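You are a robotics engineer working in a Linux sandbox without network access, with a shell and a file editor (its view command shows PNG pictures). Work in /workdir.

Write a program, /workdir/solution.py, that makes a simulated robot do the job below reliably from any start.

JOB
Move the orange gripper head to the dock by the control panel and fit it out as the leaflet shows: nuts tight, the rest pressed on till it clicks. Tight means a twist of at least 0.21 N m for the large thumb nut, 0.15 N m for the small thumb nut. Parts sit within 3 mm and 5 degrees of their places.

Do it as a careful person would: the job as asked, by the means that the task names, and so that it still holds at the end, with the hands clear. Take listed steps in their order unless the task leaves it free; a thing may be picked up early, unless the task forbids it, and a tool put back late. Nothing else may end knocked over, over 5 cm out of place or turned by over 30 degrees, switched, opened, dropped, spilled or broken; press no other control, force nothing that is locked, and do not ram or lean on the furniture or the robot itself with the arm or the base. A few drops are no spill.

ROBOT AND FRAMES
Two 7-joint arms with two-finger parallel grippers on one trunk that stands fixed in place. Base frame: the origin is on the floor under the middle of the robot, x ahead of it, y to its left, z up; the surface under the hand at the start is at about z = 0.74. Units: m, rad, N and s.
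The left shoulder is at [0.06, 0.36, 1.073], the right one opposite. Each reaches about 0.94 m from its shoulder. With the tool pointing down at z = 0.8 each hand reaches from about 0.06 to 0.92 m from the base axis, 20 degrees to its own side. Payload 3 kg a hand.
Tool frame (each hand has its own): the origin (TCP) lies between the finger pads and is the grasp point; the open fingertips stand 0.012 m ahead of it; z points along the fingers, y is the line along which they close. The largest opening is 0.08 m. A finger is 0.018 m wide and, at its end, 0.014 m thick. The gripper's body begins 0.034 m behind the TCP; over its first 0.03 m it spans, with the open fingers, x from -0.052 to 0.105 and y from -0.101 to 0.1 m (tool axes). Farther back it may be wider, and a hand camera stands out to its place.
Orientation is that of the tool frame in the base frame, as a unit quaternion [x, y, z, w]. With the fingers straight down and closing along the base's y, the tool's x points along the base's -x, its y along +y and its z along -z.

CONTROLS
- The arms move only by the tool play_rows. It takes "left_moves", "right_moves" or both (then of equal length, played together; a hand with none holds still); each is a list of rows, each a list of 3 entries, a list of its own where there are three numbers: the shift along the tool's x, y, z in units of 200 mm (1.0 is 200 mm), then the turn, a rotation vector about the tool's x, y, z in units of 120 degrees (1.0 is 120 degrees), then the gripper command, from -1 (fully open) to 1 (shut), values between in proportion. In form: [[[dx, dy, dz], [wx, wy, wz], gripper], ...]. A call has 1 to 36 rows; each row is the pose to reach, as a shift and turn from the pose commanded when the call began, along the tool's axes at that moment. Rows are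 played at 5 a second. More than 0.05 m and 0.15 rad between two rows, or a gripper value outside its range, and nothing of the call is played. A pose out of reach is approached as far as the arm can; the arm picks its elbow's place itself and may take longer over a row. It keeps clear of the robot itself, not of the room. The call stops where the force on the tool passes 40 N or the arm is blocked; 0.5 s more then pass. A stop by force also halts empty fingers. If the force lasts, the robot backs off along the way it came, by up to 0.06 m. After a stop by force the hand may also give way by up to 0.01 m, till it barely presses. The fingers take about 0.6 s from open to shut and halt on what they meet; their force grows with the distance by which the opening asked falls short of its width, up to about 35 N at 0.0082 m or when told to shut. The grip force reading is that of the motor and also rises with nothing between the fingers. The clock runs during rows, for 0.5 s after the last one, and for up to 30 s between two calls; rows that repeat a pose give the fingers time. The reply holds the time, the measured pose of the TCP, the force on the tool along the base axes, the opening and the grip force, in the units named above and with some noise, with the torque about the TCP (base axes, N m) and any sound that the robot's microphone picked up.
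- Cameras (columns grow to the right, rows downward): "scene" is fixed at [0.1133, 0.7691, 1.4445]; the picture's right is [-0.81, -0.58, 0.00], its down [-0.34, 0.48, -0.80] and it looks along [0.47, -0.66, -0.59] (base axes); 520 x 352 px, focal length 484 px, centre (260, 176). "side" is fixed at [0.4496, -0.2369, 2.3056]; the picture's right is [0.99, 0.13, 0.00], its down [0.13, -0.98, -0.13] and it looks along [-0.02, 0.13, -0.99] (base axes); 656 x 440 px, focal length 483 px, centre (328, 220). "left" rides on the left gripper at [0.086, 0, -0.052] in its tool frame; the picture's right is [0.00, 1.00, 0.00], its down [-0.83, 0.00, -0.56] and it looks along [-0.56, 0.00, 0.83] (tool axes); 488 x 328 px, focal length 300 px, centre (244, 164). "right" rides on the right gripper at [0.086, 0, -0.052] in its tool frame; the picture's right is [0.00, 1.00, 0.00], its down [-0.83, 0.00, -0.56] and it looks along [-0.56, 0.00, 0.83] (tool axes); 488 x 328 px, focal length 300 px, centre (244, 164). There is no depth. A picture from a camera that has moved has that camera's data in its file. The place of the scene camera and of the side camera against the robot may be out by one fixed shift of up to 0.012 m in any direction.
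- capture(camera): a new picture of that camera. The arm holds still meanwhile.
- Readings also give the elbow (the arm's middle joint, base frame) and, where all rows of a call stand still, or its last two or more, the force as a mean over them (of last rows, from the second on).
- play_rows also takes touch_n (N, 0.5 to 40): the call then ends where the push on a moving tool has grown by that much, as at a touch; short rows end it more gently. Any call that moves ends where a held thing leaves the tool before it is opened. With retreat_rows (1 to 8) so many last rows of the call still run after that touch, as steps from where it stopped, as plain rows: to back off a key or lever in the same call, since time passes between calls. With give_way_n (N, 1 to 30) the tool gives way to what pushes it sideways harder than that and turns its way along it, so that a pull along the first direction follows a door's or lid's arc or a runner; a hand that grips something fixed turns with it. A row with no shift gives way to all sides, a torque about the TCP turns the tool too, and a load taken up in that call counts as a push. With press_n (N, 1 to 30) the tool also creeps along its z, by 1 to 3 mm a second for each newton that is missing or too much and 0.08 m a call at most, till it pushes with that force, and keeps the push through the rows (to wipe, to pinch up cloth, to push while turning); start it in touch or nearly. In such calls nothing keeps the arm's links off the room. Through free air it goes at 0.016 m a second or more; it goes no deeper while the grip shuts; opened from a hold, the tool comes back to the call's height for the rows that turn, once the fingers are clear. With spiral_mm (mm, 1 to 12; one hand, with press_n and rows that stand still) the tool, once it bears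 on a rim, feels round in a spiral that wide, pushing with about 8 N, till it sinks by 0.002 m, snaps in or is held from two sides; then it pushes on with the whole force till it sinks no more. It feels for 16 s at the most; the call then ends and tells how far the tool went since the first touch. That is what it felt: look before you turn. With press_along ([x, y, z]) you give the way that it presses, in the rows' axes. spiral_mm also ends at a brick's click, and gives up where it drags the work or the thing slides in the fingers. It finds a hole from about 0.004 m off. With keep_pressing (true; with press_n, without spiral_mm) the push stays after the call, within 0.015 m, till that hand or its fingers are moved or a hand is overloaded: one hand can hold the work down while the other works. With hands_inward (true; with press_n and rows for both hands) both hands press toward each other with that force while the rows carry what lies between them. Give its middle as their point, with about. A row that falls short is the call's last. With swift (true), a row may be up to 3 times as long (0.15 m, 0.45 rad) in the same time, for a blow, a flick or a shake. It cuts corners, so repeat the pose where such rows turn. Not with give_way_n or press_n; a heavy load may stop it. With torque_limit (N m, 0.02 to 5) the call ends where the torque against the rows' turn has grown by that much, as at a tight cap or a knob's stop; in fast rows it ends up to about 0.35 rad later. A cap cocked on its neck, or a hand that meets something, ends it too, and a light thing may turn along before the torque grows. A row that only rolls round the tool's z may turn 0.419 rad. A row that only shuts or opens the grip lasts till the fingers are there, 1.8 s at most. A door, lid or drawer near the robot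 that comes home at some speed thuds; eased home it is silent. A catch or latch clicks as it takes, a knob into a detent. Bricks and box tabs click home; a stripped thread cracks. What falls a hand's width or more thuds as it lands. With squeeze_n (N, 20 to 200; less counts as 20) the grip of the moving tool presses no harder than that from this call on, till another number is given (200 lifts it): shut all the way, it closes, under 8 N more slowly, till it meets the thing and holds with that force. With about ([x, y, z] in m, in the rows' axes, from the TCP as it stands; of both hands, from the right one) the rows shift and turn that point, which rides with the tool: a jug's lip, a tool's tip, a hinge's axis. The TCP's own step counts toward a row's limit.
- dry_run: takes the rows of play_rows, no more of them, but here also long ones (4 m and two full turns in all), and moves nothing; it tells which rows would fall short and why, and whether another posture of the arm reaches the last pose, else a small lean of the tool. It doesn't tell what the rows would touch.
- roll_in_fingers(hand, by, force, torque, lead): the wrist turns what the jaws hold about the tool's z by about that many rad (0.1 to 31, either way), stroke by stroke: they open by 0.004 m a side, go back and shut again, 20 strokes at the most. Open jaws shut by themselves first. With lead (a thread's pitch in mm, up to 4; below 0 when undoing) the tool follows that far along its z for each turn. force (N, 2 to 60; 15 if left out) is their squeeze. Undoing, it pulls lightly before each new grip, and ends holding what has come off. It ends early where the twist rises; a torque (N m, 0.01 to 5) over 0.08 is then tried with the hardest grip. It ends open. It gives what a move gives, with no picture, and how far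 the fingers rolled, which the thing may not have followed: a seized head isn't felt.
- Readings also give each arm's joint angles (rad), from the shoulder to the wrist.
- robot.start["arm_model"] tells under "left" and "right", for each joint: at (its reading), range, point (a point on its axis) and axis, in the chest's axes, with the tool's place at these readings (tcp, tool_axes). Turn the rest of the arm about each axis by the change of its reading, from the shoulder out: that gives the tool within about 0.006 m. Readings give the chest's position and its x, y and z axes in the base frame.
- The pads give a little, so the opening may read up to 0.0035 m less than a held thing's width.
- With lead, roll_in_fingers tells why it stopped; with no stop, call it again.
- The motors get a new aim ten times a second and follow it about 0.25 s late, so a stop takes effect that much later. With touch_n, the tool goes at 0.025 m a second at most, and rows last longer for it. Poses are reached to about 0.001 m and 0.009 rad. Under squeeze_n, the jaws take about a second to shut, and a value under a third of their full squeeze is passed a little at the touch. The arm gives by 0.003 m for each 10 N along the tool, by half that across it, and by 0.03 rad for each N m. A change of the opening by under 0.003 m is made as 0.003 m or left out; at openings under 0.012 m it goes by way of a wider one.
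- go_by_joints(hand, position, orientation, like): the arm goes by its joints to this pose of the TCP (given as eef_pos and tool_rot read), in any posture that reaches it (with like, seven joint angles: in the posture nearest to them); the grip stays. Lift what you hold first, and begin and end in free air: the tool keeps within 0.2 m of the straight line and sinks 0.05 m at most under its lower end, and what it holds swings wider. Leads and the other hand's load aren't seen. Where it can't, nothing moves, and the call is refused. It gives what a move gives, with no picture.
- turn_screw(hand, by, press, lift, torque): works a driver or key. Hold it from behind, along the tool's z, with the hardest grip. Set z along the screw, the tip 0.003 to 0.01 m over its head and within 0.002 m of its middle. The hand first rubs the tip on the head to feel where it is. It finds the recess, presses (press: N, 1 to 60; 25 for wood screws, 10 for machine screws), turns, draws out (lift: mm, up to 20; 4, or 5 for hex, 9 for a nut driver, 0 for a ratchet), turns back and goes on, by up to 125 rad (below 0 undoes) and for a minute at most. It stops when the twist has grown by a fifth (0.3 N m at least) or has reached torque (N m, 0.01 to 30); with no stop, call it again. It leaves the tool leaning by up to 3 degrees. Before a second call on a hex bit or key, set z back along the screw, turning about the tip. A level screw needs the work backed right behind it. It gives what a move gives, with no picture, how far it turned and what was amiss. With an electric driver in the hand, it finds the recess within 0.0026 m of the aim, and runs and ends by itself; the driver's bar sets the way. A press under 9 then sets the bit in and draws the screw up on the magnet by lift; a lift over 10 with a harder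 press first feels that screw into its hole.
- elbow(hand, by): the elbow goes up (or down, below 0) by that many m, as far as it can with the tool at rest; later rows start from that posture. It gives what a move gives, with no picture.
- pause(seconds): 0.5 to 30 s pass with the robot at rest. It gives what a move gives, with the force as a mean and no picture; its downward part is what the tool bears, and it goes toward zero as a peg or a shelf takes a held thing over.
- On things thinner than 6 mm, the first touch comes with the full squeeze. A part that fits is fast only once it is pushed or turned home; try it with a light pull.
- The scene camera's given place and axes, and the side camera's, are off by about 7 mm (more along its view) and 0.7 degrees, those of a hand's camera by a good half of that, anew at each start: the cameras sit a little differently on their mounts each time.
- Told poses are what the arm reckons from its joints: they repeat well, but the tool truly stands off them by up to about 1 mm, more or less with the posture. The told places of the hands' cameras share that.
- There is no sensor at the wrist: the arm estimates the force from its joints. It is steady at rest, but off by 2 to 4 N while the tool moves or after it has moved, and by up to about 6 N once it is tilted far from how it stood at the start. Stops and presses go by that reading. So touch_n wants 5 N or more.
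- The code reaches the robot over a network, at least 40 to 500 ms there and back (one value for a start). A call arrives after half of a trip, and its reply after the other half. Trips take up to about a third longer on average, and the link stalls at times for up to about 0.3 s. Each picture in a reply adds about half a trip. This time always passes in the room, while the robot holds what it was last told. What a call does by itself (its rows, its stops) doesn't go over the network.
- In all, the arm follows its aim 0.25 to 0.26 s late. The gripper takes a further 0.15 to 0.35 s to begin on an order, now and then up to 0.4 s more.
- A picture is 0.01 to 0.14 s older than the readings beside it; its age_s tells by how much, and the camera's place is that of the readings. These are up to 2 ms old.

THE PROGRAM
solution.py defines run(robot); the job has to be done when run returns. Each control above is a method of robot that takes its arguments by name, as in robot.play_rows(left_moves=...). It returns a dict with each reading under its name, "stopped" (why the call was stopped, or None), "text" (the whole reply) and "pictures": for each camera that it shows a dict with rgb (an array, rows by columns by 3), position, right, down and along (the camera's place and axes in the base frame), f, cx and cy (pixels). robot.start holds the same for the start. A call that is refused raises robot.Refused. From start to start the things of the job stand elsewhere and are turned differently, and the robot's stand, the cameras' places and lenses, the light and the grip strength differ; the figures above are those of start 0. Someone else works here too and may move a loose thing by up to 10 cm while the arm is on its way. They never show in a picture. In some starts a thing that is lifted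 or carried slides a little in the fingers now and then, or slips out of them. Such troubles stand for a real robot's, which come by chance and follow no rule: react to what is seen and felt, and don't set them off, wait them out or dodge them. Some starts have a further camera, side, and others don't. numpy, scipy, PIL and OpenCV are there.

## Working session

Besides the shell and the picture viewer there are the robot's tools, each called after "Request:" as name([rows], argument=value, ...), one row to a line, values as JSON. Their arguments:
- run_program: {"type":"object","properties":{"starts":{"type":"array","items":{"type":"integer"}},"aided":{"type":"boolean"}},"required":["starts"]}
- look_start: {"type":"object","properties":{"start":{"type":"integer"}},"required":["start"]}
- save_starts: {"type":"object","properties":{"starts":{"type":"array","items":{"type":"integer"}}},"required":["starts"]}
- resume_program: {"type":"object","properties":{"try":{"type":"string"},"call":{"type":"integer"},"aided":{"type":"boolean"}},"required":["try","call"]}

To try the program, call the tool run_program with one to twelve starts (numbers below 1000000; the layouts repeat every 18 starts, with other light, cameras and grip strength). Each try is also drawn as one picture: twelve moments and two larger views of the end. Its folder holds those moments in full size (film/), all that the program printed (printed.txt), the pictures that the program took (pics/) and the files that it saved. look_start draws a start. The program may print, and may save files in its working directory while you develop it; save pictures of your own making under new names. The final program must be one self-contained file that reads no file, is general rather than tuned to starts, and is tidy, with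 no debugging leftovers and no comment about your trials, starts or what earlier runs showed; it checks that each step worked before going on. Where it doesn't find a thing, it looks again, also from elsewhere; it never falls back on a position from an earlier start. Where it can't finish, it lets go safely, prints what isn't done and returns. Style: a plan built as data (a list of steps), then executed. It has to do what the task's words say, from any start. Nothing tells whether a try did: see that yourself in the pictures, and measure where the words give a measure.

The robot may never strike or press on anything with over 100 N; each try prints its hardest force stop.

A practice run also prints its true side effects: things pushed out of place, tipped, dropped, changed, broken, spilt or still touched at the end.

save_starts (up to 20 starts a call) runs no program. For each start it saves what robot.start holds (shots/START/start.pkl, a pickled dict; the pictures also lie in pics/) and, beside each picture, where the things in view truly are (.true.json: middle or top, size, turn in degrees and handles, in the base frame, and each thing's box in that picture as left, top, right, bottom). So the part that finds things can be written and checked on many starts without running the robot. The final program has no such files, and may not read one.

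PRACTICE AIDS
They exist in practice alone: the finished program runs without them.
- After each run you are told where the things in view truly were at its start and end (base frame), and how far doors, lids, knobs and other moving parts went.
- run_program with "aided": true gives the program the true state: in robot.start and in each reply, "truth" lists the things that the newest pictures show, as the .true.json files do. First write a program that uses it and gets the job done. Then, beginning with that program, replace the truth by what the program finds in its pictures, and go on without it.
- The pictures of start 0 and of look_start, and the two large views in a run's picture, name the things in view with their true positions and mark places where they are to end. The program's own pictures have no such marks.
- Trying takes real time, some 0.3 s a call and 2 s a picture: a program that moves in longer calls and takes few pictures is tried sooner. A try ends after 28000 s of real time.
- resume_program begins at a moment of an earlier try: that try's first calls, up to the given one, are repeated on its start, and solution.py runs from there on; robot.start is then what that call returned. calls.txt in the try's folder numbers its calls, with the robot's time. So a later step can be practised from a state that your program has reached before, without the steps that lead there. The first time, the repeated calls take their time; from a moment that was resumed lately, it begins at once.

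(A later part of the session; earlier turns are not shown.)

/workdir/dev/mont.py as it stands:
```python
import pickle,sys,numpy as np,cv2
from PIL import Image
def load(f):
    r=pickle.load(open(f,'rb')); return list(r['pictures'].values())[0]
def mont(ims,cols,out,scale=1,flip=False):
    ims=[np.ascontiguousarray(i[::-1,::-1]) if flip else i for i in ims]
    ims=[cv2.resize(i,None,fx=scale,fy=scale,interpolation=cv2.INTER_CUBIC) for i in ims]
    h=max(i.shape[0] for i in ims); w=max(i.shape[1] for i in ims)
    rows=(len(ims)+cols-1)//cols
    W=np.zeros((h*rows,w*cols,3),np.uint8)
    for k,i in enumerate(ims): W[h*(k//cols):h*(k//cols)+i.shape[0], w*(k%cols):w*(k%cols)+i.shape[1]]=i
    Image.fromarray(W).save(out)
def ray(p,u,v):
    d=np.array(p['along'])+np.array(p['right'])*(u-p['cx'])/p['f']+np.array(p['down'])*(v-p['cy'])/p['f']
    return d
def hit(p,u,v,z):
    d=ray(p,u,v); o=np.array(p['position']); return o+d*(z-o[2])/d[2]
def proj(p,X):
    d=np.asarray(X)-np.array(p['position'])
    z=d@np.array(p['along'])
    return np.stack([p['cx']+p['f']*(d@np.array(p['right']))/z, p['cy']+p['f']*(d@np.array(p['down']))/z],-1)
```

```bash
cd /workdir; cat src/30_find.py src/40_bench.py src/45_plan.py src/47_choose.py
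```

```text
# ---------------------------------------------------------------- finding things

def find_dock(shots):
    """The dock's rough pose from the yellow marks on its corners, or None."""
    marks = []
    for shot in shots:
        for blob in shot.blobs("yellow", 60):
            spots = shot.on_plane(blob, DOCK_TOP)[:, :2].astype(np.float32)
            short, long = sorted(cv2.minAreaRect(spots)[1])
            if 0.006 < short < 0.017 and 0.027 < long < 0.041:
                marks.append(spots.mean(0))
    best, best_count = None, 2
    for a, b in itertools.permutations(marks, 2):
        for i, j in itertools.combinations(range(4), 2):
            seen, known = b - a, (MARK_MIDDLES[j] - MARK_MIDDLES[i])[:2]
            yaw = wrap(math.atan2(seen[1], seen[0]) - math.atan2(known[1], known[0]))
            if abs(length(seen) - length(known)) > 0.012 or abs(yaw) > 0.5:
                continue
            dock = level(*(a + b) / 2, DOCK_TOP, yaw) @ pose(-(MARK_MIDDLES[i] + MARK_MIDDLES[j]) / 2)
            gaps = [min(length(mark - middle[:2]) for mark in marks) for middle in apply(dock, MARK_MIDDLES)]
            count = sum(1 - gap / 0.05 for gap in gaps if gap < 0.015)
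            if count > best_count:
                best, best_count = dock, count
    return best


def calibrate(arm, shots, guess):
    """Fit how the camera sits on the hand, together with the dock's pose as this arm reckons it."""
    def place(values, _):
        arm.mount = pose(values[:3], values[3:6])
        return nudged(guess, values[6:])

    spread = [0.004, 0.004, 0.008] + [0.008] * 3 + [0.01, 0.01, 0.0005, 0.0005, 0.0005, 0.03]
    values, share = fit_edges(shots, DOCK.edges, place, spread, (14, 10, 6, 3, 2, 2))
    return place(values, None), share


def find_fixtures(shots, dock):
    """The control panel and the tray, where their edges are seen beside the dock."""
    fits = [(part.kind, *fit_pose(shots, part.kind.edges, dock @ part.frame, (0.004, 0.004, 1e-4), (1e-4, 1e-4, 0.02)))
            for part in FIXTURES]
    return [Part(kind, frame, share) for kind, frame, share in fits if share > 0.25]


def find_head(shots):
    """The head's rough pose from its orange body, or None."""
    best, best_score = None, 0.0
    for shot in shots:
        for blob in shot.blobs("orange", 500):
            spots = shot.on_plane(blob, TABLE + 0.05)[:, :2].astype(np.float32)
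            middle, sides, angle = cv2.minAreaRect(spots)
            yaw = math.radians(angle + (90 if sides[0] < sides[1] else 0))
            if 0.1 < max(sides) < 0.2 and 0.045 < min(sides) < 0.11:
                guess = level(*middle, TABLE + 0.006, yaw)
                frame, score = fit_head([shot], guess)
                score *= shot.shows(shot.project(apply(frame, HEAD.pieces[0]))).mean()
                if score > best_score:
                    best, best_score = frame, score
    return best


def fit_head(shots, guess):
    rough, _ = fit_pose(shots, HEAD.edges[:1], guess, (0.01, 0.01, 0.004), 0.08, (16, 8))
    return fit_pose(shots, HEAD.edges, rough, 0.005, 0.08, (8, 5, 3, 2))



def likeness(shot, part):
    """How well the picture's colours match the part and the bare bench round it, from 0 to 1."""
    pieces = part.pieces
    pixels = shot.project(np.vstack(pieces))
    if shot.shows(pixels, 1).mean() < 0.9:
        return 0.0
    rim = max(4, round(np.ptp(pixels, axis=0).max() / 10))
    corner = np.maximum(pixels.min(0).astype(int) - rim - 2, 0)
    window = np.s_[corner[1]:int(pixels[:, 1].max()) + rim + 3, corner[0]:int(pixels[:, 0].max()) + rim + 3]
    masks = {name: mask[window] for name, mask in shot.masks.items()}
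    inside, agreed = np.zeros_like(masks["any"]), np.zeros(masks["any"].shape)
    eye = shot.camera[:3, 3]
    for piece, colour in sorted(zip(pieces, part.kind.colours), key=lambda pair: -length(pair[0].mean(0) - eye)):
        area = shot.paint([piece], corner, inside.shape) > 0
        inside[area] = 1
        agreed[area] = 0.5 * masks["any"][area] + 0.5 * masks[colour][area]
    beside = cv2.dilate(inside, disc(rim + 1)) > cv2.dilate(inside, disc(1))
    bare = min(1.0, masks["bench"][beside].mean() / 0.5)
    return bare * agreed.sum() / (inside.sum() + masks[part.kind.colours[0]][beside].sum())


def placed_at(shot, kind, rest, pixel):
    """The part resting so on the bench that the piece to recognise it by is seen at this pixel."""
    pieces = kind.pieces[:1] if kind.round else kind.pieces[:2]
    middle = apply(rest, np.mean([piece.mean(0) for piece in pieces], 0))
    return Part(kind, pose(shot.on_plane(pixel, TABLE + middle[2]) - middle) @ rest)


def rests(kind):
    return [level(0, 0, 0, yaw) for yaw in ([0] if kind.round else np.arange(0, 2 * math.pi, math.pi / 12))]


def measured(shot, part, reaches=(5, 3, 2)):
    """The resting part, moved to where its edges are in the picture, with a score for the match."""
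    turn = 1e-4 if part.kind.round and tilt_of(part.frame) < 0.1 else 0.15
    frame, share = fit_pose([shot], part.kind.edges, part.frame, (0.004, 0.004, 1e-4), (1e-4, 1e-4, turn), reaches)
    part = Part(part.kind, frame)
    part.score = likeness(shot, part) * min(1.0, 0.4 + 0.75 * share)
    return part


def find_parts(shot, fixed):
    """The small parts in a picture, apart from those that are fixed in place."""
    known = cv2.dilate(shot.paint([piece for part in fixed for piece in part.pieces]), disc(3))
    found = []
    for colour in ("yellow", "blue", "black", "any"):
        for blob in shot.blobs(colour, known=known):
            size = np.ptp(shot.on_plane(blob, TABLE + 0.015), axis=0).max()
            if not (0.045 < size < 0.13 if colour == "any" else 0.01 < size < 0.08):
                continue
            options = [placed_at(shot, kind, rest, blob.mean(0))
                       for kind in SMALL_KINDS if kind.colours[0] == colour for rest in rests(kind)]
            for part in options:
                part.score = likeness(shot, part)
            options.sort(key=lambda part: -part.score)
            options = [measured(shot, part) for part in options[:2] if part.score > max(0.35, options[0].score - 0.2)]
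            found += sorted(options, key=lambda part: -part.score)[:1]
    return [part for part in found if part.score > 0.45]


# ---------------------------------------------------------------- room for the hand

CORNER = np.array([0.15, -0.85])
COARSE, FINE = 0.01, 0.0025
LEVELS = np.arange(0, 0.28, 0.015)
VOXELS = np.stack(np.meshgrid(CORNER[0] + COARSE * np.arange(100), CORNER[1] + COARSE * np.arange(170),
                              TABLE + LEVELS, indexing="ij"), -1).astype(np.float32)


def hand_boxes(opening):
    """Boxes that cover the hand and all behind it: least and most x, least and most |y|, and most z."""
    half = opening * 500
    return millimetres([(-9, 9, half, half + 14.5, 12), (-10, 10, half, half + 21, -10),
                        (-10, 10, half, half + 27, -20), (-22, 22, -1, 101, -34), (-54, 0, -1, 17, -44),
                        (0, 108, -1, 14, -48), (-54, 108, -1, 35, -64), (-60, 60, -1, 60, -95)])


def load_box(load):
    x, y, z = np.vstack(load.pieces).T
    return np.array([[x.min(), x.max(), -1, abs(y).max(), z.max()]])


def clearance(tool, boxes, cloud):
    """The least gap between each box on the tool and the points; below zero where they overlap."""
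    cloud = cloud[(abs(cloud[:, :2] - tool[:2, 3]) < 0.17).all(1)]
    x, y, z = ((cloud - tool[:3, 3]) @ tool[:3, :3]).T[:, :, None]
    gaps = np.maximum.reduce([boxes[:, 0] - x, x - boxes[:, 1], boxes[:, 2] - abs(y), abs(y) - boxes[:, 3],
                              z - boxes[:, 4]])
    return gaps.min(0, initial=0.05)


def lowest(tool, boxes):
    """The height of the hand's lowest corner over the bench."""
    corners = [(x, y, box[4]) for box in boxes for x in box[:2] for y in (-box[3], box[3])]
    return apply(tool, corners)[:, 2].min() - TABLE


def tops(part):
    """Points that cover the top of each piece of the part."""
    points = []
    for piece in part.pieces:
        low = piece[:, :2].min(0)
        outline = cv2.convexHull(np.round((piece[:, :2] - low) / FINE).astype(np.int32))
        area = cv2.fillConvexPoly(np.zeros(outline.max((0, 1))[::-1] + 1, np.uint8), outline, 1)
        inside = cv2.erode(area, disc(1), borderValue=0)
        inside[::3, ::3] = 0
        spots = low + np.argwhere(area > inside)[:, ::-1] * FINE
        points.append(np.column_stack([spots, np.full(len(spots), piece[:, 2].max())]))
    return np.vstack(points)


class Bench:
    """What is known to stand on the bench, where the air was seen to be free, and where a hand met something."""

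    def __init__(self):
        self.fixed, self.loose, self.bumps = [], [], []
        self.free = np.zeros(VOXELS.shape[:3], bool)
        self.bare = np.zeros(VOXELS.shape[:2], bool)

    def take_in(self, shots):
        """Bring the loose parts and the free air up to date."""
        for shot in shots:
            self.loose = [part for part in self.loose if not self.gone(shot, part)]
        if not self.of_kind(HEAD, self.fixed):
            self.follow_head(shots)
        known = self.fixed + self.of_kind(HEAD, self.loose)
        seen = sorted((part for shot in shots for part in find_parts(shot, known)), key=lambda part: -part.score)
        while seen:
            group = [part for part in seen if length(part.middle - seen[0].middle) < 0.025]
            seen = [part for part in seen if part not in group]
            best = max(group, key=lambda a: a.score + sum(b.score ** 4 for b in group if b.kind is a.kind))
            old = [part for part in self.loose if length(part.middle - best.middle) < 0.025]
            if best.score > 0.55 or (best.score > 0.45 and not old):
                self.loose = [part for part in self.loose if part not in old] + [best]
        for shot in shots:
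            self.carve(shot)

    @staticmethod
    def of_kind(kind, parts):
        return [part for part in parts if part.kind is kind]

    def filled(self, seat):
        return any(apart(part.frame, seat.frame) < 0.012 for part in self.of_kind(seat.kind, self.fixed))

    def follow_head(self, shots):
        for guess in [part.frame for part in self.of_kind(HEAD, self.loose)] + [None]:
            guess = find_head(shots) if guess is None else guess
            views = [shot for shot in shots if guess is not None
                     and shot.shows(shot.project(apply(guess, HEAD.pieces[0]))).mean() > 0.5]
            frame, share = fit_head(views, guess) if views else (None, 0.0)
            if share > 0.5:
                self.loose = [part for part in self.loose if part.kind is not HEAD] + [Part(HEAD, frame, share)]
                return

    @staticmethod
    def gone(shot, part):
        pixels = shot.project(np.vstack(part.pieces))
        return shot.shows(pixels).mean() > 0.7 and shot.masks["bench"][shot.paint(part.pieces) > 0].mean() > 0.6

    def carve(self, shot):
        """All air before the bare bench and before known things is free."""
        known = cv2.dilate(shot.paint([piece for part in self.fixed + self.loose for piece in part.pieces]), disc(6))
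        clear = cv2.morphologyEx(shot.masks["bench"] | known & (shot.blind == 0), cv2.MORPH_CLOSE, disc(1))
        clear = cv2.erode(clear, disc(2), borderValue=0)
        pixels = shot.project(VOXELS)
        self.free |= shot.sample(clear, pixels, cv2.INTER_NEAREST) > 0
        self.bare |= shot.sample(clear & shot.masks["bench"], pixels[:, :, 0], cv2.INTER_NEAREST) > 0

    def heights(self):
        """How high unknown things may stand on each cell; past the bench's front and ends nothing does."""
        heights = np.where(self.free.any(2), LEVELS[self.free.argmax(2)], LEVELS[-1])
        rows, columns = np.nonzero(self.free[..., 0])
        if len(rows):
            heights[:int(np.percentile(rows, 0.5)) + 2] = 0
            heights[:, :int(np.percentile(columns, 0.3)) + 2] = 0
        return heights

    def unknown(self):
        """Points on the top of what is not known to be free."""
        heights = self.heights()
        return np.column_stack([CORNER + np.argwhere(heights > 0) * COARSE, TABLE + heights[heights > 0]])

    def known(self, without=None):
        """Points on the top of the dock and the parts."""
        return np.vstack([np.zeros((0, 3))] + [tops(part) for part in self.fixed + self.loose if part is not without])

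    def spacing(self):
        """For each cell, how far the bench is bare round it."""
        bare = cv2.morphologyEx(self.bare.astype(np.uint8), cv2.MORPH_CLOSE, disc(1))
        bare[tuple(np.round((self.known()[:, :2] - CORNER) / COARSE).astype(int).T)] = 0
        return COARSE * cv2.distanceTransform(bare, cv2.DIST_L2, 5)


# ---------------------------------------------------------------- the plan

@dataclass(eq=False)
class Step:
    """Put a part of one kind on each seat (x, y, z in mm, and a yaw) of each base.

    lead_in is the length in mm of the stud or pin that the part goes over; means names
    the method of Job that makes it fast, and settings are passed to that.
    """
    kind: Kind
    base: Kind
    seats: list
    lead_in: float
    means: str
    settings: tuple = ()

    def seats_on(self, parts):
        return [Seat(part, level(*millimetres(seat[:3]), seat[3]), self.kind)
                for part in parts if part.kind is self.base for seat in self.seats]


@dataclass(eq=False)
class Seat:
    base: Part
    offset: np.ndarray
    kind: Kind

    @property
    def frame(self):
        return self.base.frame @ self.offset


@dataclass
class Thread:
    pitch: float
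    length: float
    torque: float


PLAN = [
    Step(HEAD, DOCK, [(0, 0, 0, math.pi / 2)], 21, "lay_on"),
    Step(LARGE_NUT, HEAD, [(0, -68, 8, 0), (0, 68, 8, 0)], 13, "screw_on", (Thread(0.00125, 0.0075, 0.21),)),
    Step(FINGER, HEAD, [(44, 0, 61, 0), (-44, 0, 61, math.pi)], 26, "lay_on"),
    Step(SMALL_NUT, HEAD, [(58, 0, 75, 0), (-58, 0, 75, 0)], 12, "screw_on", (Thread(0.001, 0.006, 0.15),)),
    Step(PUSHER, HEAD, [(0, 0, 55, 0)], 13, "press_on"),
    Step(TIP, FINGER, [(-17, -30, 14, 0), (-17, 30, 14, 0)], 14, "press_on"),
    Step(COUPLING, HEAD, [(93, 0, 30, 0), (-93, 0, 30, 0)], 13, "press_on"),
]


def assembled(dock):
    """All parts as they will stand in the end."""
    parts = [dock]
    for step in PLAN:
        parts += [Part(step.kind, seat.frame) for seat in step.seats_on(parts)]
    return parts[1:]


# ---------------------------------------------------------------- choosing arms and grips

GRIP_PLAY, RELEASE_PLAY = 0.016, 0.010
# Ways to grip: the tool's lean, and how far the pads stand off the part's middle.
PLAIN = [(0, 0)]
AWKWARD = list(itertools.product((0, -0.18, -0.35, -0.47, 0.25, 0.5, 0.7), (0, -0.004, 0.004)))
RISKY = 8


@dataclass(eq=False)
class Move:
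    """A way to take a part to a target (a seat or a place on the bench)."""
    cost: float
    arm: Arm
    part: Part
    hold: np.ndarray
    target: object


def holds(kind, ways=PLAIN):
    """The ways to hold a standing part, each as its pose in the tool frame."""
    return [inverse(raised(level(*kind.grip_point, yaw), 0.004 * abs(lean)) @ DOWN @ pose(rotvec=(0, lean, 0))
                    @ level(aside, 0, 0))
            for yaw in ((0, math.pi) if kind.symmetry == 1 else (0,)) for lean, aside in ways]


class Room:
    """Rates tool poses by how easily an arm gets there among the things on the bench."""

    def __init__(self, bench, without=None, extra=()):
        self.known = np.vstack([bench.known(without), *map(tops, extra)])
        self.unknown, self.bumps = bench.unknown(), bench.bumps

    def cost(self, arm, tool, opening):
        boxes = hand_boxes(opening)
        if not arm.reaches(tool) or lowest(tool, boxes) < 0.0015:
            return math.inf
        gaps = clearance(tool, boxes, self.known)
        if gaps.min() < 0.0005:
            return math.inf
        gaps = np.minimum(gaps, clearance(tool, boxes, self.unknown) + 0.005)
        crowding = np.sum(np.maximum(0, 1 - gaps / 0.015) ** 2)
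        risks = int(gaps.min() < 0) + sum(apart(tool, bump) < 0.012 and length(rotvec_of(inverse(bump) @ tool)) < 0.4
                                          for bump in self.bumps)
        strain = 0.03 * arm.wrist(tool) ** 2 + 20 * max(0, arm.stretch(tool) - 0.7) + 3 * tilt_of(tool)
        return crowding + RISKY * risks + strain

    def easiest(self, arm, thing, hold, play):
        """The least cost of having the part, held so, where the thing is, and the tool's pose for it."""
        tools = [thing.frame @ spin @ inverse(hold) for spin in thing.kind.spins]
        return min(((self.cost(arm, tool, thing.kind.width + play), tool) for tool in tools), key=lambda pair: pair[0])

    def sweep(self, arm, tool, opening):
        """The lowest and highest turn about the tool's axis between which the hand is free."""
        boxes = hand_boxes(opening)

        def limit(way):
            for turn in way * np.arange(0.03, 2.6, 0.03):
                turned_tool = tool @ level(0, 0, 0, turn)
                if abs(arm.wrist(tool) - turn) > WRIST_RANGE or clearance(turned_tool, boxes, self.known).min() < 0.003:
                    break
            return turn - way * 0.03

        low, high = limit(-1), limit(1)
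        excess = max(0.0, high - low - 2.5) / (high - low + 1e-9)
        return low * (1 - excess), high * (1 - excess)


class Chooser:
    """Chooses which arm takes which part where, and how it holds it."""

    def __init__(self, bench, arms):
        self.bench, self.arms = bench, arms

    def picks(self, parts, ways=PLAIN, extra=(), limit=math.inf):
        """The ways to take up one of the parts that cost less than the limit, the easiest first."""
        moves = [Move(room.easiest(arm, part, hold, GRIP_PLAY)[0] + 150 * abs(apply(hold, part.kind.grip_point)[0]),
                      arm, part, hold, None)
                 for part in parts for room in [Room(self.bench, part, extra)]
                 for arm in self.arms for hold in holds(part.kind, ways)]
        return sorted((move for move in moves if move.cost < limit), key=lambda move: move.cost)

    @staticmethod
    def best(picks, targets, room):
        """The easiest of the picks that goes on to one of the targets, or None."""
        moves = [replace(pick, target=target,
                         cost=pick.cost + room.easiest(pick.arm, target, pick.hold, RELEASE_PLAY)[0])
                 for pick in picks for target in targets]
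        return min((move for move in moves if move.cost < math.inf), key=lambda move: move.cost, default=None)

    def next_move(self, parts, seats, limit):
        """A move straight to a seat, or else one that makes way for that, or None."""
        return self.best(self.picks(parts, limit=limit), seats, Room(self.bench)) or self.way_round(parts, limit)

    def relay(self, picks):
        """A move to a stand on the bare bench from which the part can go straight to a seat, or None."""
        if not picks:
            return None
        kind, finished = picks[0].part.kind, assembled(self.bench.fixed[0])
        room, later = Room(self.bench), Room(self.bench, extra=finished)
        seats = [seat for seat in Bench.of_kind(kind, finished) if not self.bench.filled(seat)]
        onward = [(arm, hold) for arm in self.arms for hold in holds(kind)
                  if any(room.easiest(arm, seat, hold, RELEASE_PLAY)[0] < math.inf for seat in seats)]
        for group in ([pick for pick in picks if pick.cost < picks[0].cost + 1], picks):
            for stand in self.stands(kind, picks[0].part.middle):
                if any(later.easiest(arm, stand, hold, GRIP_PLAY)[0] < 1.5 for arm, hold in onward):
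                    move = self.best(group, [stand], room)
                    if move:
                        return move
        return None

    def stands(self, kind, near):
        """Where a part could stand on the bare bench: the roomy, handy and near places first."""
        spacing = self.bench.spacing()
        cells = 2 * np.argwhere(spacing[::2, ::2] > 0.02)
        spots = CORNER + COARSE * cells
        stretches = np.max([np.linalg.norm(spots - arm.shoulder, axis=1) for arm in self.arms], 0)
        ratings = 4 * np.maximum(stretches, 0.68) + np.linalg.norm(spots - near[:2], axis=1)
        options = []
        for yaw in [0] if kind.round else np.arange(0, 2 * math.pi, math.pi / 6):
            footprint = np.round(tops(Part(kind, level(0, 0, 0, yaw)))[:, :2] / COARSE).astype(int)
            under = np.clip(cells[:, None] + np.unique(footprint, axis=0), 0, np.array(spacing.shape) - 1)
            gaps = spacing[under[..., 0], under[..., 1]].min(1)
            options += [(rating + 10 * max(0, 0.05 - gap), *spot, yaw)
                        for rating, gap, spot in zip(ratings, gaps, spots) if gap > 0.015]
        return (Part(kind, level(x, y, TABLE, yaw)) for _, x, y, yaw in sorted(options))

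    def way_round(self, parts, limit):
        """A move that brings one of the parts to a better place, or else takes a neighbour out of its way."""
        def gap(other):
            return min(apart(other.frame, part.frame) for part in parts)

        neighbours = sorted((other for other in self.bench.loose if 0 < gap(other) < 0.1), key=gap)
        groups = [parts] + [[other] for other in neighbours]
        return next(filter(None, (self.relay(self.picks(group, AWKWARD, limit=limit)) for group in groups)), None)

    def hemmed_in(self, part):
        """Whether the part will be hard to get at once the steps up to its own are done."""
        finished = assembled(self.bench.fixed[0])
        before = finished[:max(i for i, other in enumerate(finished) if other.kind is part.kind)]
        now, later = (min((pick.cost for pick in self.picks([part], AWKWARD, extra)), default=math.inf)
                      for extra in ((), before))
        return later > now + 1.5
```

```bash
cd /workdir; cat src/50_job.py; cat dev/rec.py dev/fast.py dev/off.py
```

```text
# ---------------------------------------------------------------- the job

HOVER = 0.09
# The air between a hand's camera and its load, as a box on the tool.
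SIGHT = millimetres([(10, 70, -1, 12, 0)])
DOCK_SEARCH = [(0.58, 0.05), (0.7, 0.2), (0.45, 0.2), (0.45, -0.1), (0.7, -0.15), (0.55, 0.45), (0.55, -0.4)]
# Yaw from the arm's bearing, lean, distance, and aim to the side.
CALIBRATION_VIEWS = [(0, 0.6, 0.3, 0), (0, 0.6, 0.3, 0.11), (1.2, 0.3, 0.3, 0), (1.2, 0, 0.34, 0), (0, 0, 0.32, 0),
                     (-1.2, 0, 0.34, 0), (-1.2, 0.45, 0.3, 0)]
# Aim ahead of the dock, distance and lean; then the aims to the side for each arm.
SURVEY_ROWS = [(-0.1, 0.38, 0.5), (0.18, 0.42, 0.15)]
SURVEY_COLUMNS = {"left": (0.08, 0.36), "right": (-0.2, -0.47)}
TRIES, MOVES = 8, 14


class Job:
    def __init__(self, robot):
        self.arms = [Arm(robot, "left"), Arm(robot, "right")]
        self.bench = Bench()
        self.chooser = Chooser(self.bench, self.arms)

    # ------------------------------------------------------------ moving about

    def fly(self, arm, goal, opening=None):
        """Take the hand to goal over everything on the bench, the other hand making room first."""
        for other in self.arms:
            if other is not arm:
                self.park(other)
        self.route(arm, goal, opening or arm.asked_opening)

    def park(self, arm):
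        if apart(arm.pose, arm.home) > 0.02:
            self.route(arm, arm.home, arm.asked_opening)

    def route(self, arm, goal, opening):
        cloud = np.vstack([self.bench.known(), self.bench.unknown()])
        boxes = np.vstack([hand_boxes(max(opening, arm.opening))] + ([load_box(arm.load)] if arm.load else []))
        for z in [*np.arange(TABLE, TRAVEL_Z, 0.01), TRAVEL_Z]:
            ends = [at_height(tool, max(z, tool[2, 3])) for tool in (arm.pose, goal)]
            way = ends[:1] + arm.path(*ends, 0.015)
            if all(lowest(tool, boxes) > 0.02 and clearance(tool, boxes, cloud).min() > 0.015 for tool in way):
                break
        stops = []
        if ends[0][2, 3] > arm.pose[2, 3] + 0.001:
            stops += [(tool, arm.asked_opening) for tool in arm.path(arm.pose, ends[0], 0.02) + ends[:1]]
        stops.append((ends[1], opening))
        if ends[1][2, 3] > goal[2, 3] + 0.001:
            stops += [(tool, opening) for tool in ends[1:] * 2 + arm.path(ends[1], goal, 0.02)]
        if not arm.follow(stops):
            raise Trouble("the hand was stopped on its way")

    def view(self, arm, point, distance, yaw, lean):
        self.fly(arm, arm.aimed_at(point, distance, yaw, lean), FULL_OPENING)
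        return arm.look()

    # ------------------------------------------------------------ looking about

    def nearest_arm(self, point):
        return min(self.arms, key=lambda arm: length(np.asarray(point)[:2] - arm.shoulder))

    def get_bearings(self):
        """Find the dock, calibrate both cameras on it and find the parts."""
        shots, dock = [], None
        for spot in DOCK_SEARCH:
            shots.append(self.view(self.nearest_arm(spot), (*spot, TABLE), 0.42, 0, 0.3))
            dock = find_dock(shots)
            if dock is not None:
                break
        else:
            raise Trouble("the dock was not found")
        for arm in self.arms:
            shots, dock = self.calibrate(arm, dock)
            shots += self.survey(arm, dock)
            self.bench.fixed = self.bench.fixed or [Part(DOCK, dock), *find_fixtures(shots, dock)]
            self.bench.take_in(shots)

    def calibrate(self, arm, dock):
        for closer in (0, 0.03):
            shots = [self.view(arm, apply(level(*dock[:3, 3], arm.bearing(dock) + yaw), (0, side, 0)),
                               distance + closer, arm.bearing(dock) + yaw, lean)
                     for yaw, lean, distance, side in CALIBRATION_VIEWS]
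            frame, share = calibrate(arm, shots, dock)
            note("calibrated", arm=arm.name, mount=arm.mount, dock=frame, share=share)  #dev
            if share > 0.6:
                arm.bench_tones = np.median([shot.bench_tones for shot in shots], 0)
                note("tones", arm=arm.name, tones=arm.bench_tones)  #dev
                return shots, frame
        raise Trouble(f"the {arm.name} camera could not be calibrated")

    def survey(self, arm, middle):
        """Pictures of this arm's half of the bench."""
        x, y = middle[:2, 3]
        return [self.view(arm, (x + ahead, y + side, TABLE), distance, 0, lean)
                for i, side in enumerate(SURVEY_COLUMNS[arm.name])
                for ahead, distance, lean in SURVEY_ROWS[::-1 if i % 2 else 1]]

    def look_round(self, point):
        """Look at a place from three sides."""
        arm = self.nearest_arm(point)
        bearing = arm.bearing(pose(point))
        self.bench.take_in([self.view(arm, (*point[:2], TABLE), 0.38, bearing + yaw, lean)
                            for yaw, lean in ((0.9, 0.1), (0, 0.45), (-0.9, 0.1))])

    def loose_parts(self, kind):
        """The parts of this kind on the bench, searched for if none is known."""
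        searches = [(arm, level(*shift, 0) @ self.bench.fixed[0].frame)
                    for shift in ((0, 0), (0.06, 0.12), (-0.05, -0.12)) for arm in self.arms[::-1]]
        while not Bench.of_kind(kind, self.bench.loose):
            if not searches:
                raise Trouble(f"no {kind.name} was found")
            self.bench.take_in(self.survey(*searches.pop(0)))
        return Bench.of_kind(kind, self.bench.loose)

    def refit(self, shot, part, shift, turn, hidden_by=()):
        """The part where its edges are in the picture, with the share of them found as its score."""
        covers = [piece for other in hidden_by if other is not part for piece in other.pieces
                  if other.middle[2] > part.middle[2]]
        frame, share = fit_pose([shot], part.kind.edges, part.frame, shift, turn, (8, 4, 2, 2), covers)
        return Part(part.kind, frame, share)

    # ------------------------------------------------------------ taking up and putting down

    def grasp_pose(self, arm, part, hold):
        cost, tool = Room(self.bench, part).easiest(arm, part, hold, GRIP_PLAY)
        if cost == math.inf:
            raise Trouble(f"there is no room to grip the {part.kind.name}")
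        return tool

    def spot(self, shot, part):
        """The loose part as this picture shows it, known by its colours or else by its edges."""
        self.bench.take_in([shot])
        seen = [other for other in Bench.of_kind(part.kind, self.bench.loose)
                if other is not part and apart(other.frame, part.frame) < 0.012]
        note("hover", kind=part.kind.name, was=part.frame, seen=[(p.frame, p.score) for p in seen])  #dev
        if seen:
            return seen[0]
        found = self.refit(shot, part, (0.004, 0.004, 1e-4), (1e-4, 1e-4, 0.05))
        note("tracked", seen=found.frame, share=found.score)  #dev
        if found.score < 0.6:
            self.lose(part)
        self.bench.loose = [other for other in self.bench.loose if other is not part] + [found]
        return found

    def pick(self, move):
        """Look at the part from above, straddle it, look again, grip it and check the grip."""
        arm, part, kind = move.arm, move.part, move.part.kind
        back, opening = level(0, 0, -HOVER), min(FULL_OPENING, kind.width + GRIP_PLAY)
        self.fly(arm, self.grasp_pose(arm, part, move.hold) @ back, opening)
        part = self.spot(arm.look(), part)
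        tool = self.grasp_pose(arm, part, move.hold)
        if length(rotvec_of(inverse(arm.pose) @ tool)) > 0.1:
            self.fly(arm, tool @ back)
        arm.move(tool @ back)
        if not arm.move(tool, 0.005, touch_n=7):
            self.bench.bumps.append(tool)
            arm.move(tool @ back, 0.02)
            self.lose(part)
        free = 1e-4 if kind is not HEAD else 0.02
        close = self.refit(arm.look(), part, (0.003, 0.003, free / 10), (free, free, 1e-4 if kind.round else 0.05))
        note("close", kind=kind.name, was=part.frame, seen=close.frame, share=close.score)  #dev
        if close.score < 0.4 or apart(close.frame, part.frame) > 0.005:
            arm.move(tool @ back, 0.02)
            self.lose(part)
        arm.settle(close.frame @ inverse(part.frame) @ tool)
        held = inverse(arm.pose) @ close.frame
        held[1, 3] = 0
        arm.load = Part(kind, held)
        self.bench.loose.remove(part)
        arm.grip(SHUT)
        note("gripped", kind=kind.name, held=held, opening=arm.opening)  #dev
        if not arm.holding:
            self.let_go(arm)
            self.lose(part)

    def lose(self, part):
        """Forget where the part was, and look for it there."""
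        self.bench.loose = [other for other in self.bench.loose if other is not part]
        self.look_round(part.middle)
        raise Trouble(f"the {part.kind.name} was not where it was expected")

    def let_go(self, arm, rise=0.07):
        part = arm.carried
        arm.load = None
        arm.grip(min(FULL_OPENING, part.kind.width + RELEASE_PLAY))
        arm.move(arm.pose @ level(0, 0, -rise), 0.02)
        return part

    def measure_load(self, arm, shot):
        """Bring the load's place in the fingers up to date; it may have slid down."""
        load = arm.carried
        turn = (0.01, 0.01, 1e-4) if load.kind.round else (0.03, 0.03, 0.02)
        fits = [self.refit(shot, Part(load.kind, raised(load.frame, -slide)), (0.0007, 0.0007, 0.003), turn)
                for slide in (0, 0.004, 0.008)]
        seen = max(fits, key=lambda fit: fit.score - 10 * length(fit.middle - load.middle))
        note("in hand", kind=load.kind.name, change=seen.middle - load.middle, share=seen.score, held=arm.load.frame, seen=seen.frame)  #dev
        if seen.score < 0.4 or not arm.holding:
            raise Trouble(f"the {load.kind.name} does not sit in the fingers as it should")
        arm.load = Part(load.kind, inverse(arm.pose) @ seen.frame)

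    def bring_over(self, arm, target, height):
        """Carry the load over the target, so high that the camera sees it, and look; gives the spin chosen for it."""
        room = Room(self.bench)
        cost, tool = room.easiest(arm, target, arm.load.frame, RELEASE_PLAY)
        if cost == math.inf:
            raise Trouble(f"there is no room to put the {target.kind.name} down")
        spin = inverse(target.frame) @ tool @ arm.load.frame
        while clearance(raised(tool, height), SIGHT, room.known).min() < 0:
            height += 0.01
        self.fly(arm, raised(tool, height))
        shot = arm.look()
        self.measure_load(arm, shot)
        return spin, shot

    def put_down(self, arm, stand):
        """Stand the load on the bench."""
        spin, shot = self.bring_over(arm, stand, 0.045)
        tool = stand.frame @ spin @ inverse(arm.load.frame)
        arm.move(raised(tool, 0.04))
        arm.move(raised(tool, -0.0005), 0.005, touch_n=6)
        if arm.pose[2, 3] > tool[2, 3] + 0.006:
            raise Trouble("something is in the way on the bench")
        part = self.let_go(arm)
        self.bench.loose.append(Part(part.kind, level(*part.frame[:2, 3], TABLE, yaw_of(stand.frame))))

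    # ------------------------------------------------------------ fitting parts

    def fit_on(self, arm, step, seat):
        """Bring the load onto its seat, make it fast, let go and check it."""
        lead_in = step.lead_in / 1000
        spin, shot = self.bring_over(arm, seat, lead_in + 0.008)
        if seat.base.kind is not DOCK:
            base = self.refit(shot, seat.base, (0.001, 0.001, 0.0003), (0.002, 0.002, 0.03 if seat.base.kind is FINGER else 0.005),
                              self.bench.fixed + [arm.carried])
            note("base", kind=base.kind.name, was=seat.base.frame, seen=base.frame, share=base.score)  #dev
            if base.score > 0.5:
                seat = replace(seat, base=base)
        tool = seat.frame @ spin @ inverse(arm.load.frame)
        arm.settle(raised(tool, lead_in + 0.003))
        arm.move(raised(tool, -0.001), 0.004, touch_n=7)
        note("lowered", kind=step.kind.name, tool=tool, at=arm.pose, seat=seat.frame)  #dev
        getattr(self, step.means)(arm, seat.frame[2, 3], *step.settings)
        self.let_go(arm, 0.1 if step.kind is HEAD else 0.06)
        self.check_seated(arm, Part(step.kind, seat.frame))

    def check_seated(self, arm, part):
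        turn = 1e-4 if part.kind.round else 0.04
        seen = self.refit(arm.look(), part, (0.002, 0.002, 0.0005), (0.005, 0.005, turn), self.bench.fixed)
        note("seated", kind=part.kind.name, was=part.frame, seen=seen.frame, share=seen.score)  #dev
        if seen.score < 0.35 or length(seen.middle - part.middle) > 0.003:
            self.look_round(part.middle)
            raise Trouble(f"the {part.kind.name} is not seen on its seat")
        self.bench.fixed.append(part if part.kind.round else Part(part.kind, level(*seen.frame[:2, 3], part.frame[2, 3], yaw_of(seen.frame))))

    def sink(self, arm, z, force):
        """Feel for the hole unless the load is down at z already, and check that it gets there."""
        if arm.carried.frame[2, 3] > z + 0.001:
            arm.press(force)
            note("pressed", z=z, at=arm.carried.frame, heard=arm.heard)  #dev
        if arm.carried.frame[2, 3] > z + 0.002:
            self.measure_load(arm, arm.look())
        if arm.carried.frame[2, 3] > z + 0.002 or not arm.holding:
            raise Trouble(f"the {arm.load.kind.name} does not go on")

    def lay_on(self, arm, z):
        self.sink(arm, z, 12)

    def press_on(self, arm, z):
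        for force in (26, 30):
            arm.heard = ""
            arm.press(force)
            note("pressed", z=z, at=arm.carried.frame, heard=arm.heard)  #dev
            if arm.heard and arm.holding:
                return
        raise Trouble(f"the {arm.load.kind.name} did not click")

    def screw_on(self, arm, z, thread):
        """Set the nut on its thread, run it down in light strokes and tighten it."""
        self.sink(arm, z + thread.length, 8)
        width = arm.load.kind.width
        wide = width + 0.009
        seated = tool_at(*arm.carried.middle[:2], z + arm.load.kind.grip_point[2], yaw_of(arm.pose))
        low, high = Room(self.bench).sweep(arm, seated, wide)
        note("sweep", low=low, high=high)  #dev
        if high - low < 0.3:
            raise Trouble("there is no room to turn the nut")
        load, arm.load = arm.load, None
        arm.grip(wide)
        arm.move(raised(seated, thread.length) @ level(0, 0, 0, high))
        rise = thread.pitch * (high - low) / (2 * math.pi)
        turns = np.linspace(0, low - high, math.ceil((high - low) / 0.41) + 1)
        stroke = [(level(0, 0, 0, turn), wide) for turn in (*turns, turns[-1])]
        stroke += [(level(0, 0, rise * (1 - turn / turns[-1]), turn), width - 0.0045) for turn in turns[::-1]]
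        for _ in range(int((thread.length - 0.0005) / rise)):
            if arm.rows(stroke)["stopped"]:
                break
        note("stroked", at=arm.pose, seated=seated)  #dev
        begin = seated @ level(0, 0, 0, low)
        for _ in range(math.ceil(thread.length / rise)):
            arm.grip(wide)
            arm.move(begin)
            rose = arm.roll(high - low, thread)
            note("rolled", rose=rose, at=arm.pose)  #dev
            if rose or _ * (high - low) > 5:
                arm.grip(wide)
                arm.move(begin)
                if self.tighten(arm, high - low) > thread.torque:
                    arm.load = load
                    return
        arm.load = load
        raise Trouble("the nut does not get tight")

    @staticmethod
    def tighten(arm, sweep):
        """Turn on in small steps with the hardest grip, till the fingers slide; gives the twist reached."""
        def twists(count, step, opening):
            return [arm.rows([(level(0, 0, 0, step), opening)])[arm.name + "_torque"][2] for _ in range(count)]

        idle = twists(6, 0.03, arm.asked_opening)
        arm.grip(SHUT)
        readings = twists(min(12, int((sweep - 0.18) / 0.045)), 0.045, SHUT)
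        note("twists", idle=np.array(idle), readings=np.array(readings))  #dev
        return np.convolve(readings, np.ones(4) / 4, "valid").max() - np.mean(idle[3:])

    # ------------------------------------------------------------ carrying out the plan

    def clear_dock(self):
        """Move parts away that would be hard to get at later."""
        for kind in SMALL_KINDS:
            for part in Bench.of_kind(kind, self.bench.loose):
                move = part in self.bench.loose and self.chooser.hemmed_in(part) and self.chooser.way_round([part], RISKY)
                if move:
                    note("relay", kind=move.part.kind.name, arm=move.arm.name, cost=move.cost, to=move.target.frame)  #dev
                    self.pick(move)
                    self.put_down(move.arm, move.target)

    def choose(self, kind, seats):
        """The next move towards the seats; a risky one only if a closer look shows no better way."""
        move = self.chooser.next_move(self.loose_parts(kind), seats, RISKY)
        if move is None:
            note("doubt", kind=kind.name)  #dev
            self.look_round(self.loose_parts(kind)[0].middle)
            parts = self.loose_parts(kind)
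            move = self.chooser.next_move(parts, seats, RISKY) or self.chooser.next_move(parts, seats, math.inf)
        if move is None:
            raise Trouble(f"the {kind.name} is out of reach")
        return move

    def carry_out(self, step):
        for _ in range(MOVES):
            seats = [seat for seat in step.seats_on(self.bench.fixed) if not self.bench.filled(seat)]
            if not seats:
                return
            move = self.choose(step.kind, seats)
            note("move" if move.target in seats else "relay", kind=move.part.kind.name, arm=move.arm.name, cost=move.cost, at=move.part.frame, to=move.target.frame, state=self)  #dev
            self.pick(move)
            if move.target in seats:
                self.fit_on(move.arm, step, move.target)
            else:
                self.put_down(move.arm, move.target)
        raise Trouble(f"the {step.kind.name} cannot be brought to its seat")

    def recover(self):
        """Get the hands free again after trouble."""
        for arm in self.arms:
            if arm.load and arm.holding:
                arm.move(raised(arm.pose, 0.035), 0.01)
                held = Move(0, arm, arm.carried, arm.load.frame, None)
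                self.put_down(arm, self.chooser.relay([held]).target)
            elif arm.load:
                part = arm.carried
                arm.load = None
                arm.move(raised(arm.pose, 0.035), 0.01)
                self.look_round(part.middle)

    def persist(self, action, *arguments):
        for attempt in range(TRIES):
            try:
                self.recover()
                return action(*arguments)
            except Trouble as trouble:
                note("trouble", what=str(trouble))  #dev
                last = trouble
        raise last

    def finish(self):
        """Put down what is held and take the hands away."""
        with suppress(Trouble):
            self.recover()
        for arm in self.arms:
            with suppress(Trouble):
                self.park(arm)


def run(robot):
    robot = dev_begin(robot)  #dev
    job = Job(robot)
    steps = list(PLAN)
    try:
        if not dev_resume(job):  #dev
            job.persist(job.get_bearings)  #dedent
            job.persist(job.clear_dock)  #dedent
        while steps:
            job.persist(job.carry_out, steps[0])
            steps.pop(0)
    except (Trouble, robot.Refused) as trouble:
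        print(f"Stopped: {trouble}. Not done: {', '.join(step.kind.name for step in steps)}.")
    job.finish()
    note("end")  #dev


import pickle as _pk, base64 as _b64, zlib as _zl
_R=None; STATE=None
class Recorder:
    def __init__(s, robot):
        s._r=robot; s.start=robot.start; s.Refused=robot.Refused; s.n=0; s.t=robot.start['t']; s.f=open('log.pkl','wb'); s.txt=open('notes.txt','w')
        _pk.dump(('start',{},robot.start),s.f)
    def __getattr__(s,name):
        fn=getattr(s._r,name)
        def call(**kw):
            try: r=fn(**kw)
            except s.Refused as e:
                note('refused',name=name,why=str(e)[:200]); raise
            s.n+=1; _pk.dump((name,kw,r),s.f); s.f.flush()
            if 't' in r: s.t=r['t']
            if r.get('stopped') or r.get('heard'): s.txt.write(f"    {s.n} {name}: {str(r.get('stopped'))[:110]} | {r.get('heard','')}\n")
            return r
        return call
def dev_begin(robot):
    global _R
    _R=Recorder(robot); return _R
def _short(v):
    if isinstance(v,np.ndarray) and v.shape==(4,4): return f"[{v[0,3]*1e3:.1f} {v[1,3]*1e3:.1f} {v[2,3]*1e3:.1f} y{math.degrees(yaw_of(v)):.1f} t{math.degrees(tilt_of(v)):.1f}]"
    if isinstance(v,np.ndarray): return str(v.round(4).tolist())
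    if isinstance(v,float): return f"{v:.3f}"
    if isinstance(v,(list,tuple)): return '('+' '.join(map(_short,v))+')'
    return str(v)
def note(tag,state=None,**kw):
    if _R is None: return
    if state is not None:
        P=lambda ps:[(p.kind.name,p.frame,p.score) for p in ps]
        st=dict(arms=[(a.mount,a.bench_tones,a.asked_opening,a.load and P([a.load])[0]) for a in state.arms],fixed=P(state.bench.fixed),loose=P(state.bench.loose),free=np.packbits(state.bench.free),bare=state.bench.bare)
        _pk.dump(('state',{'call':_R.n},st),_R.f)
    _pk.dump(('note',dict(kw,tag=tag,call=_R.n),None),_R.f); _R.f.flush()
    _R.txt.write(f"{_R.n} t={_R.t:.0f} {tag}: "+' '.join(f'{k}={_short(v)}' for k,v in kw.items())+'\n'); _R.txt.flush()
    if tag in('trouble','refused','end'): print(_R.n,f't={_R.t:.0f}',tag,*kw.values())
def dev_load(job,st):
    K={k.name:k for k in SMALL_KINDS+(HEAD,DOCK)+tuple(p.kind for p in FIXTURES)}; P=lambda ps:[Part(K[n],f,s) for n,f,s in ps]
    for a,(m,t,o,l) in zip(job.arms,st['arms']): a.mount,a.bench_tones,a.asked_opening,a.load=m,t,o,l and P([l])[0]
    b=job.bench; b.fixed,b.loose=P(st['fixed']),P(st['loose']); b.bare=st['bare']; b.free=np.unpackbits(st['free'])[:b.free.size].reshape(b.free.shape)>0
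def dev_resume(job):
    if STATE is None: return False
    dev_load(job,_pk.loads(_zl.decompress(_b64.b64decode(STATE)))); return True

def _screw(self, arm, z, thread): self.sink(arm, z + thread.length, 8)
Job.screw_on = _screw
_cs = Job.check_seated
def _check(self, arm, part):
    _cs(self, arm, Part(part.kind, raised(part.frame, {LARGE_NUT: .0075, SMALL_NUT: .006}.get(part.kind, 0))))
Job.check_seated = _check
TRIES = 3
_ps = Job.persist
def _persist(self, *a):
    try: _ps(self, *a)
    except Trouble as t: note("trouble", what="GAVE UP " + str(t))
Job.persist = _persist
"""offline helpers: load the sources, replay logs"""
import glob,pickle,sys,os,json,time
sys.path.insert(0,'/workdir/dev')
from mont import mont
for _f in sorted(glob.glob('/workdir/src/*.py'))+['/workdir/dev/rec.py']: exec(compile(open(_f).read(),_f,'exec'))
np.set_printoptions(precision=4,suppress=True,linewidth=170)
def readlog(d):
    out=[]
    with open(d+'/log.pkl','rb') as f:
        while True:
            try: out.append(pickle.load(f))
            except (EOFError,pickle.UnpicklingError): return out
class Fake: pass
def shots_of(d):
    log=readlog(d); rb=Fake(); rb.start=log[0][2]
    arms={n:Arm(rb,n) for n in('left','right')}; shots=[]
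    i=0
    for name,kw,r in log[1:]:
        if name not in('note','state','mount'): i+=1
        if name=='note' and kw['tag']=='calibrated': arms[kw['arm']].mount=kw['mount']
        elif name=='note' and kw['tag']=='tones': arms[kw['arm']].bench_tones=kw['tones']
        elif name=='state':
            for a,x in zip(arms.values(),r['arms']): a.mount,a.bench_tones=x[:2]
        elif name=='capture' and kw['camera'] in arms:
            s=Shot(r['pictures'][kw['camera']],arms[kw['camera']]); s.call=i; s.truth=r.get('truth'); shots.append(s)
        elif name=='mount': arms[kw['arm']].mount=r
        elif isinstance(r,dict) and 'left_eef_pos' in r:
            for a in arms.values(): a.note(r)
    return arms,shots,log
def truth_of(start):
    things={}
    for f in glob.glob(f'/workdir/shots/{start%18}/pics/*.true.json'):
        for x in json.load(open(f))['things']: things[(x['name'],tuple(x['centre']))]=x
    return list(things.values())
def rundir(n,s): return glob.glob(f'/workdir/runs/{n:03d}_start{s}')[0]
SV=lambda s: rundir(6 if s<24 else 7,s)
def dots(s,pts,scale=2,crop=True,im=None,color=(0,255,0)):
    if im is None: im=cv2.resize(s.rgb.astype(np.uint8),None,fx=scale,fy=scale,interpolation=cv2.INTER_CUBIC)
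    uv=(s.project(pts[:,:3])+.5)*scale-.5
    for u in uv:
        if np.abs(u).max()<1e4: cv2.circle(im,tuple((u*16).round().astype(int).tolist()),14,color,-1,cv2.LINE_AA,4)
    if crop:
        lo=np.maximum(uv.min(0)-30,0).astype(int); hi=(uv.max(0)+30).astype(int); im=im[lo[1]:hi[1],lo[0]:hi[0]]
    return im
def maskview(s):
    im=np.full(s.rgb.shape,(255,0,255),np.uint8)
    for n,c in (('bench',(150,140,120)),('any',(255,255,255)),('yellow',(255,220,0)),('orange',(255,90,0)),('blue',(0,80,255)),('black',(0,0,0))): im[s.masks[n]>0]=c
    return im
def shot_at(shots,call): return [s for s in shots if s.call<=call][-1]
def notes_of(log,tag=None): return [k for n,k,r in log if n=='note' and (tag is None or k['tag']==tag)]
def label(im,t): im=np.ascontiguousarray(im.astype(np.uint8)); cv2.putText(im,str(t),(4,16),0,0.5,(255,255,0),1,cv2.LINE_AA); return im
KIND={k.name:k for k in SMALL_KINDS+(HEAD,DOCK)+tuple(p.kind for p in FIXTURES)}
def overlay(s,kind,frame,scale=1): 
    return dots(s,apply(frame,edge_samples(s,frame,kind.edges)[:,:3]),scale,False)
```

```bash
cd /workdir; ls runs | tail -20; cat dev/pic.py dev/calls.py dev/ctx.sh dev/state.py dev/mont.py; ls runs/016_start59; cat tmp/t15.py
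```

```text
011_start4
012_start4
013_start4
014_start36
014_start40
014_start43
014_start48
015_start43
016_start55
016_start56
016_start57
016_start59
016_start60
016_start61
016_start62
016_start63
016_start64
016_start65
016_start67
016_start70
"""pic.py RUN:START:CALL[:tag] ... -> tmp/a.png ; overlays the frame noted at that call"""
exec(open('/workdir/dev/off.py').read())
ims=[]; cache={}
for a in sys.argv[1:]:
    run,st,call=map(int,a.split(':')[:3]); tag=(a.split(':')+[None])[3]
    if (run,st) not in cache: cache={(run,st):shots_of(rundir(run,st))}
    arms,shots,log=cache[run,st]; s=shot_at(shots,call)
    im=s.rgb.astype(np.uint8).copy()
    if tag=='m': im=maskview(s)
    elif tag:
        k=[k for k in notes_of(log) if k['call']==call and k['tag'].startswith(tag)][0]
        im=overlay(s,KIND[k['kind']],k['seen'])
    ims.append(label(im,a))
mont(ims,min(4,len(ims)) if len(ims)!=4 else 2,'/workdir/tmp/a.png')
"""calls.py RUN START FROM TO"""
exec(open('/workdir/dev/off.py').read())
log=readlog(rundir(int(sys.argv[1]),int(sys.argv[2]))); calls=[x for x in log[1:] if x[0] not in('note','state')]
for i,(n,k,r) in enumerate(calls,1):
    if int(sys.argv[3])<=i<=int(sys.argv[4]) and n!='capture':
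        a='left' if 'left_moves' in k or k.get('hand')=='left' else 'right'
        if a+'_eef_pos' not in r: print(i,n,r.get('text')); continue
        P=pose(r[a+'_eef_pos'],Rotation.from_quat(r[a+'_tool_rot']).as_rotvec())
        extra=[l for l in r['text'].split('\n') if not l.startswith(('t:','left','right','chest'))]
        print(i,n[:4],a[0],len(k.get(a+'_moves',[])),f"t={r['t']:.1f}",_short(P),'o',r[a+'_opening'],'F',r[a+'_contact_force'],'q',np.round(r[a+'_joint angles'],2),' '.join(extra)[:int(os.environ.get('W',130))])
#!/bin/bash
# ctx.sh RUN START FROM TO
awk -v a=$3 -v b=$4 '$1>=a && $1<=b' /workdir/runs/$(printf %03d $1)_start$2/notes.txt | sed 's/stopped in row/row/; s/the commanded pose.*|/|/; s/the force on the tool changed by as much as was asked/touch/' | cut -c1-${W:-230}
"""state.py RUN START CALL -> tmp/state.py, to be appended to the build"""
exec(open('/workdir/dev/off.py').read())
import base64,zlib
log=readlog(rundir(int(sys.argv[1]),int(sys.argv[2])))
st=[r for n,k,r in log if n=='state' and k['call']==int(sys.argv[3])][-1]
open('/workdir/tmp/state.py','w').write('\nSTATE=%r\n'%base64.b64encode(zlib.compress(pickle.dumps(st))).decode())
import pickle,sys,numpy as np,cv2
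from PIL import Image
def load(f):
    r=pickle.load(open(f,'rb')); return list(r['pictures'].values())[0]
def mont(ims,cols,out,scale=1,flip=False):
    ims=[np.ascontiguousarray(i[::-1,::-1]) if flip else i for i in ims]
    ims=[cv2.resize(i,None,fx=scale,fy=scale,interpolation=cv2.INTER_CUBIC) for i in ims]
    h=max(i.shape[0] for i in ims); w=max(i.shape[1] for i in ims)
    rows=(len(ims)+cols-1)//cols
    W=np.zeros((h*rows,w*cols,3),np.uint8)
    for k,i in enumerate(ims): W[h*(k//cols):h*(k//cols)+i.shape[0], w*(k%cols):w*(k%cols)+i.shape[1]]=i
    Image.fromarray(W).save(out)
def ray(p,u,v):
    d=np.array(p['along'])+np.array(p['right'])*(u-p['cx'])/p['f']+np.array(p['down'])*(v-p['cy'])/p['f']
    return d
def hit(p,u,v,z):
    d=ray(p,u,v); o=np.array(p['position']); return o+d*(z-o[2])/d[2]
def proj(p,X):
    d=np.asarray(X)-np.array(p['position'])
    z=d@np.array(p['along'])
    return np.stack([p['cx']+p['f']*(d@np.array(p['right']))/z, p['cy']+p['f']*(d@np.array(p['down']))/z],-1)
calls.txt
film
film.png
log.pkl
notes.txt
pics
printed.txt
solution.py
exec(open('/workdir/dev/off.py').read())
K={k.name:k for k in SMALL_KINDS+(HEAD,)}
for st in map(int,sys.argv[1:]):
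    arms,shots,log=shots_of(SV(st)); T=truth_of(st); arms=list(arms.values())
    b=Bench(); d=Part(DOCK,find_dock(shots)); b.fixed+=[d]+[Part(p.kind,d.frame@p.frame) for p in FIXTURES]; ch=Chooser(b,arms)
    b.loose=[Part(K[x['name']],level(*x['centre'][:2],TABLE+(0.006 if 'head' in x['name'] else 0),math.radians(x['yaw']))) for x in T if x['name'] in K]
    for s in shots: b.carve(s)
    if os.environ.get('FREE'): b.free[:]=True
    t0=time.time(); out=[]
    def shift(m,tag):
        b.loose.remove(m.part); b.loose.append(m.target); out.append(f'[{tag} {m.part.kind.name.split()[-1]} {m.arm.name[0]}{m.cost:.1f} lean{tilt_of(m.hold):.2f}->{m.target.frame[:2,3].round(2)}]')
    for p in list(b.loose):
        if p in b.loose and p.kind is not HEAD and ch.hemmed_in(p):
            m=ch.way_round([p],RISKY)
            if m is None: out.append('NOCLEAR '+p.kind.name); continue
            shift(m,'clear')
    for step in PLAN:
        seats=step.seats_on(b.fixed); n=0
        while seats:
            parts=[p for p in b.loose if p.kind is step.kind]; n+=1
            m=ch.next_move(parts,seats,RISKY)
            if m is None: out.append('DOUBT'); m=ch.next_move(parts,seats,math.inf)
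            if m is None or n>12: out.append('FAIL '+step.kind.name); b.fixed+=[Part(step.kind,s.frame) for s in seats]; break
            if m.target not in seats: shift(m,'relay'); continue
            room=Room(b,m.part); c,tool=room.easiest(m.arm,m.target,m.hold,RELEASE_PLAY)
            out.append(f'{step.kind.name.split()[-1][0]}:{m.arm.name[0]}'+(f'{m.cost-c:.0f}+{c:.0f}' if m.cost>2.5 else ''))
            b.loose.remove(m.part); b.fixed.append(Part(step.kind,m.target.frame)); seats.remove(m.target)
    print(st%18,f'{time.time()-t0:.0f}s',' '.join(out),flush=True)
```

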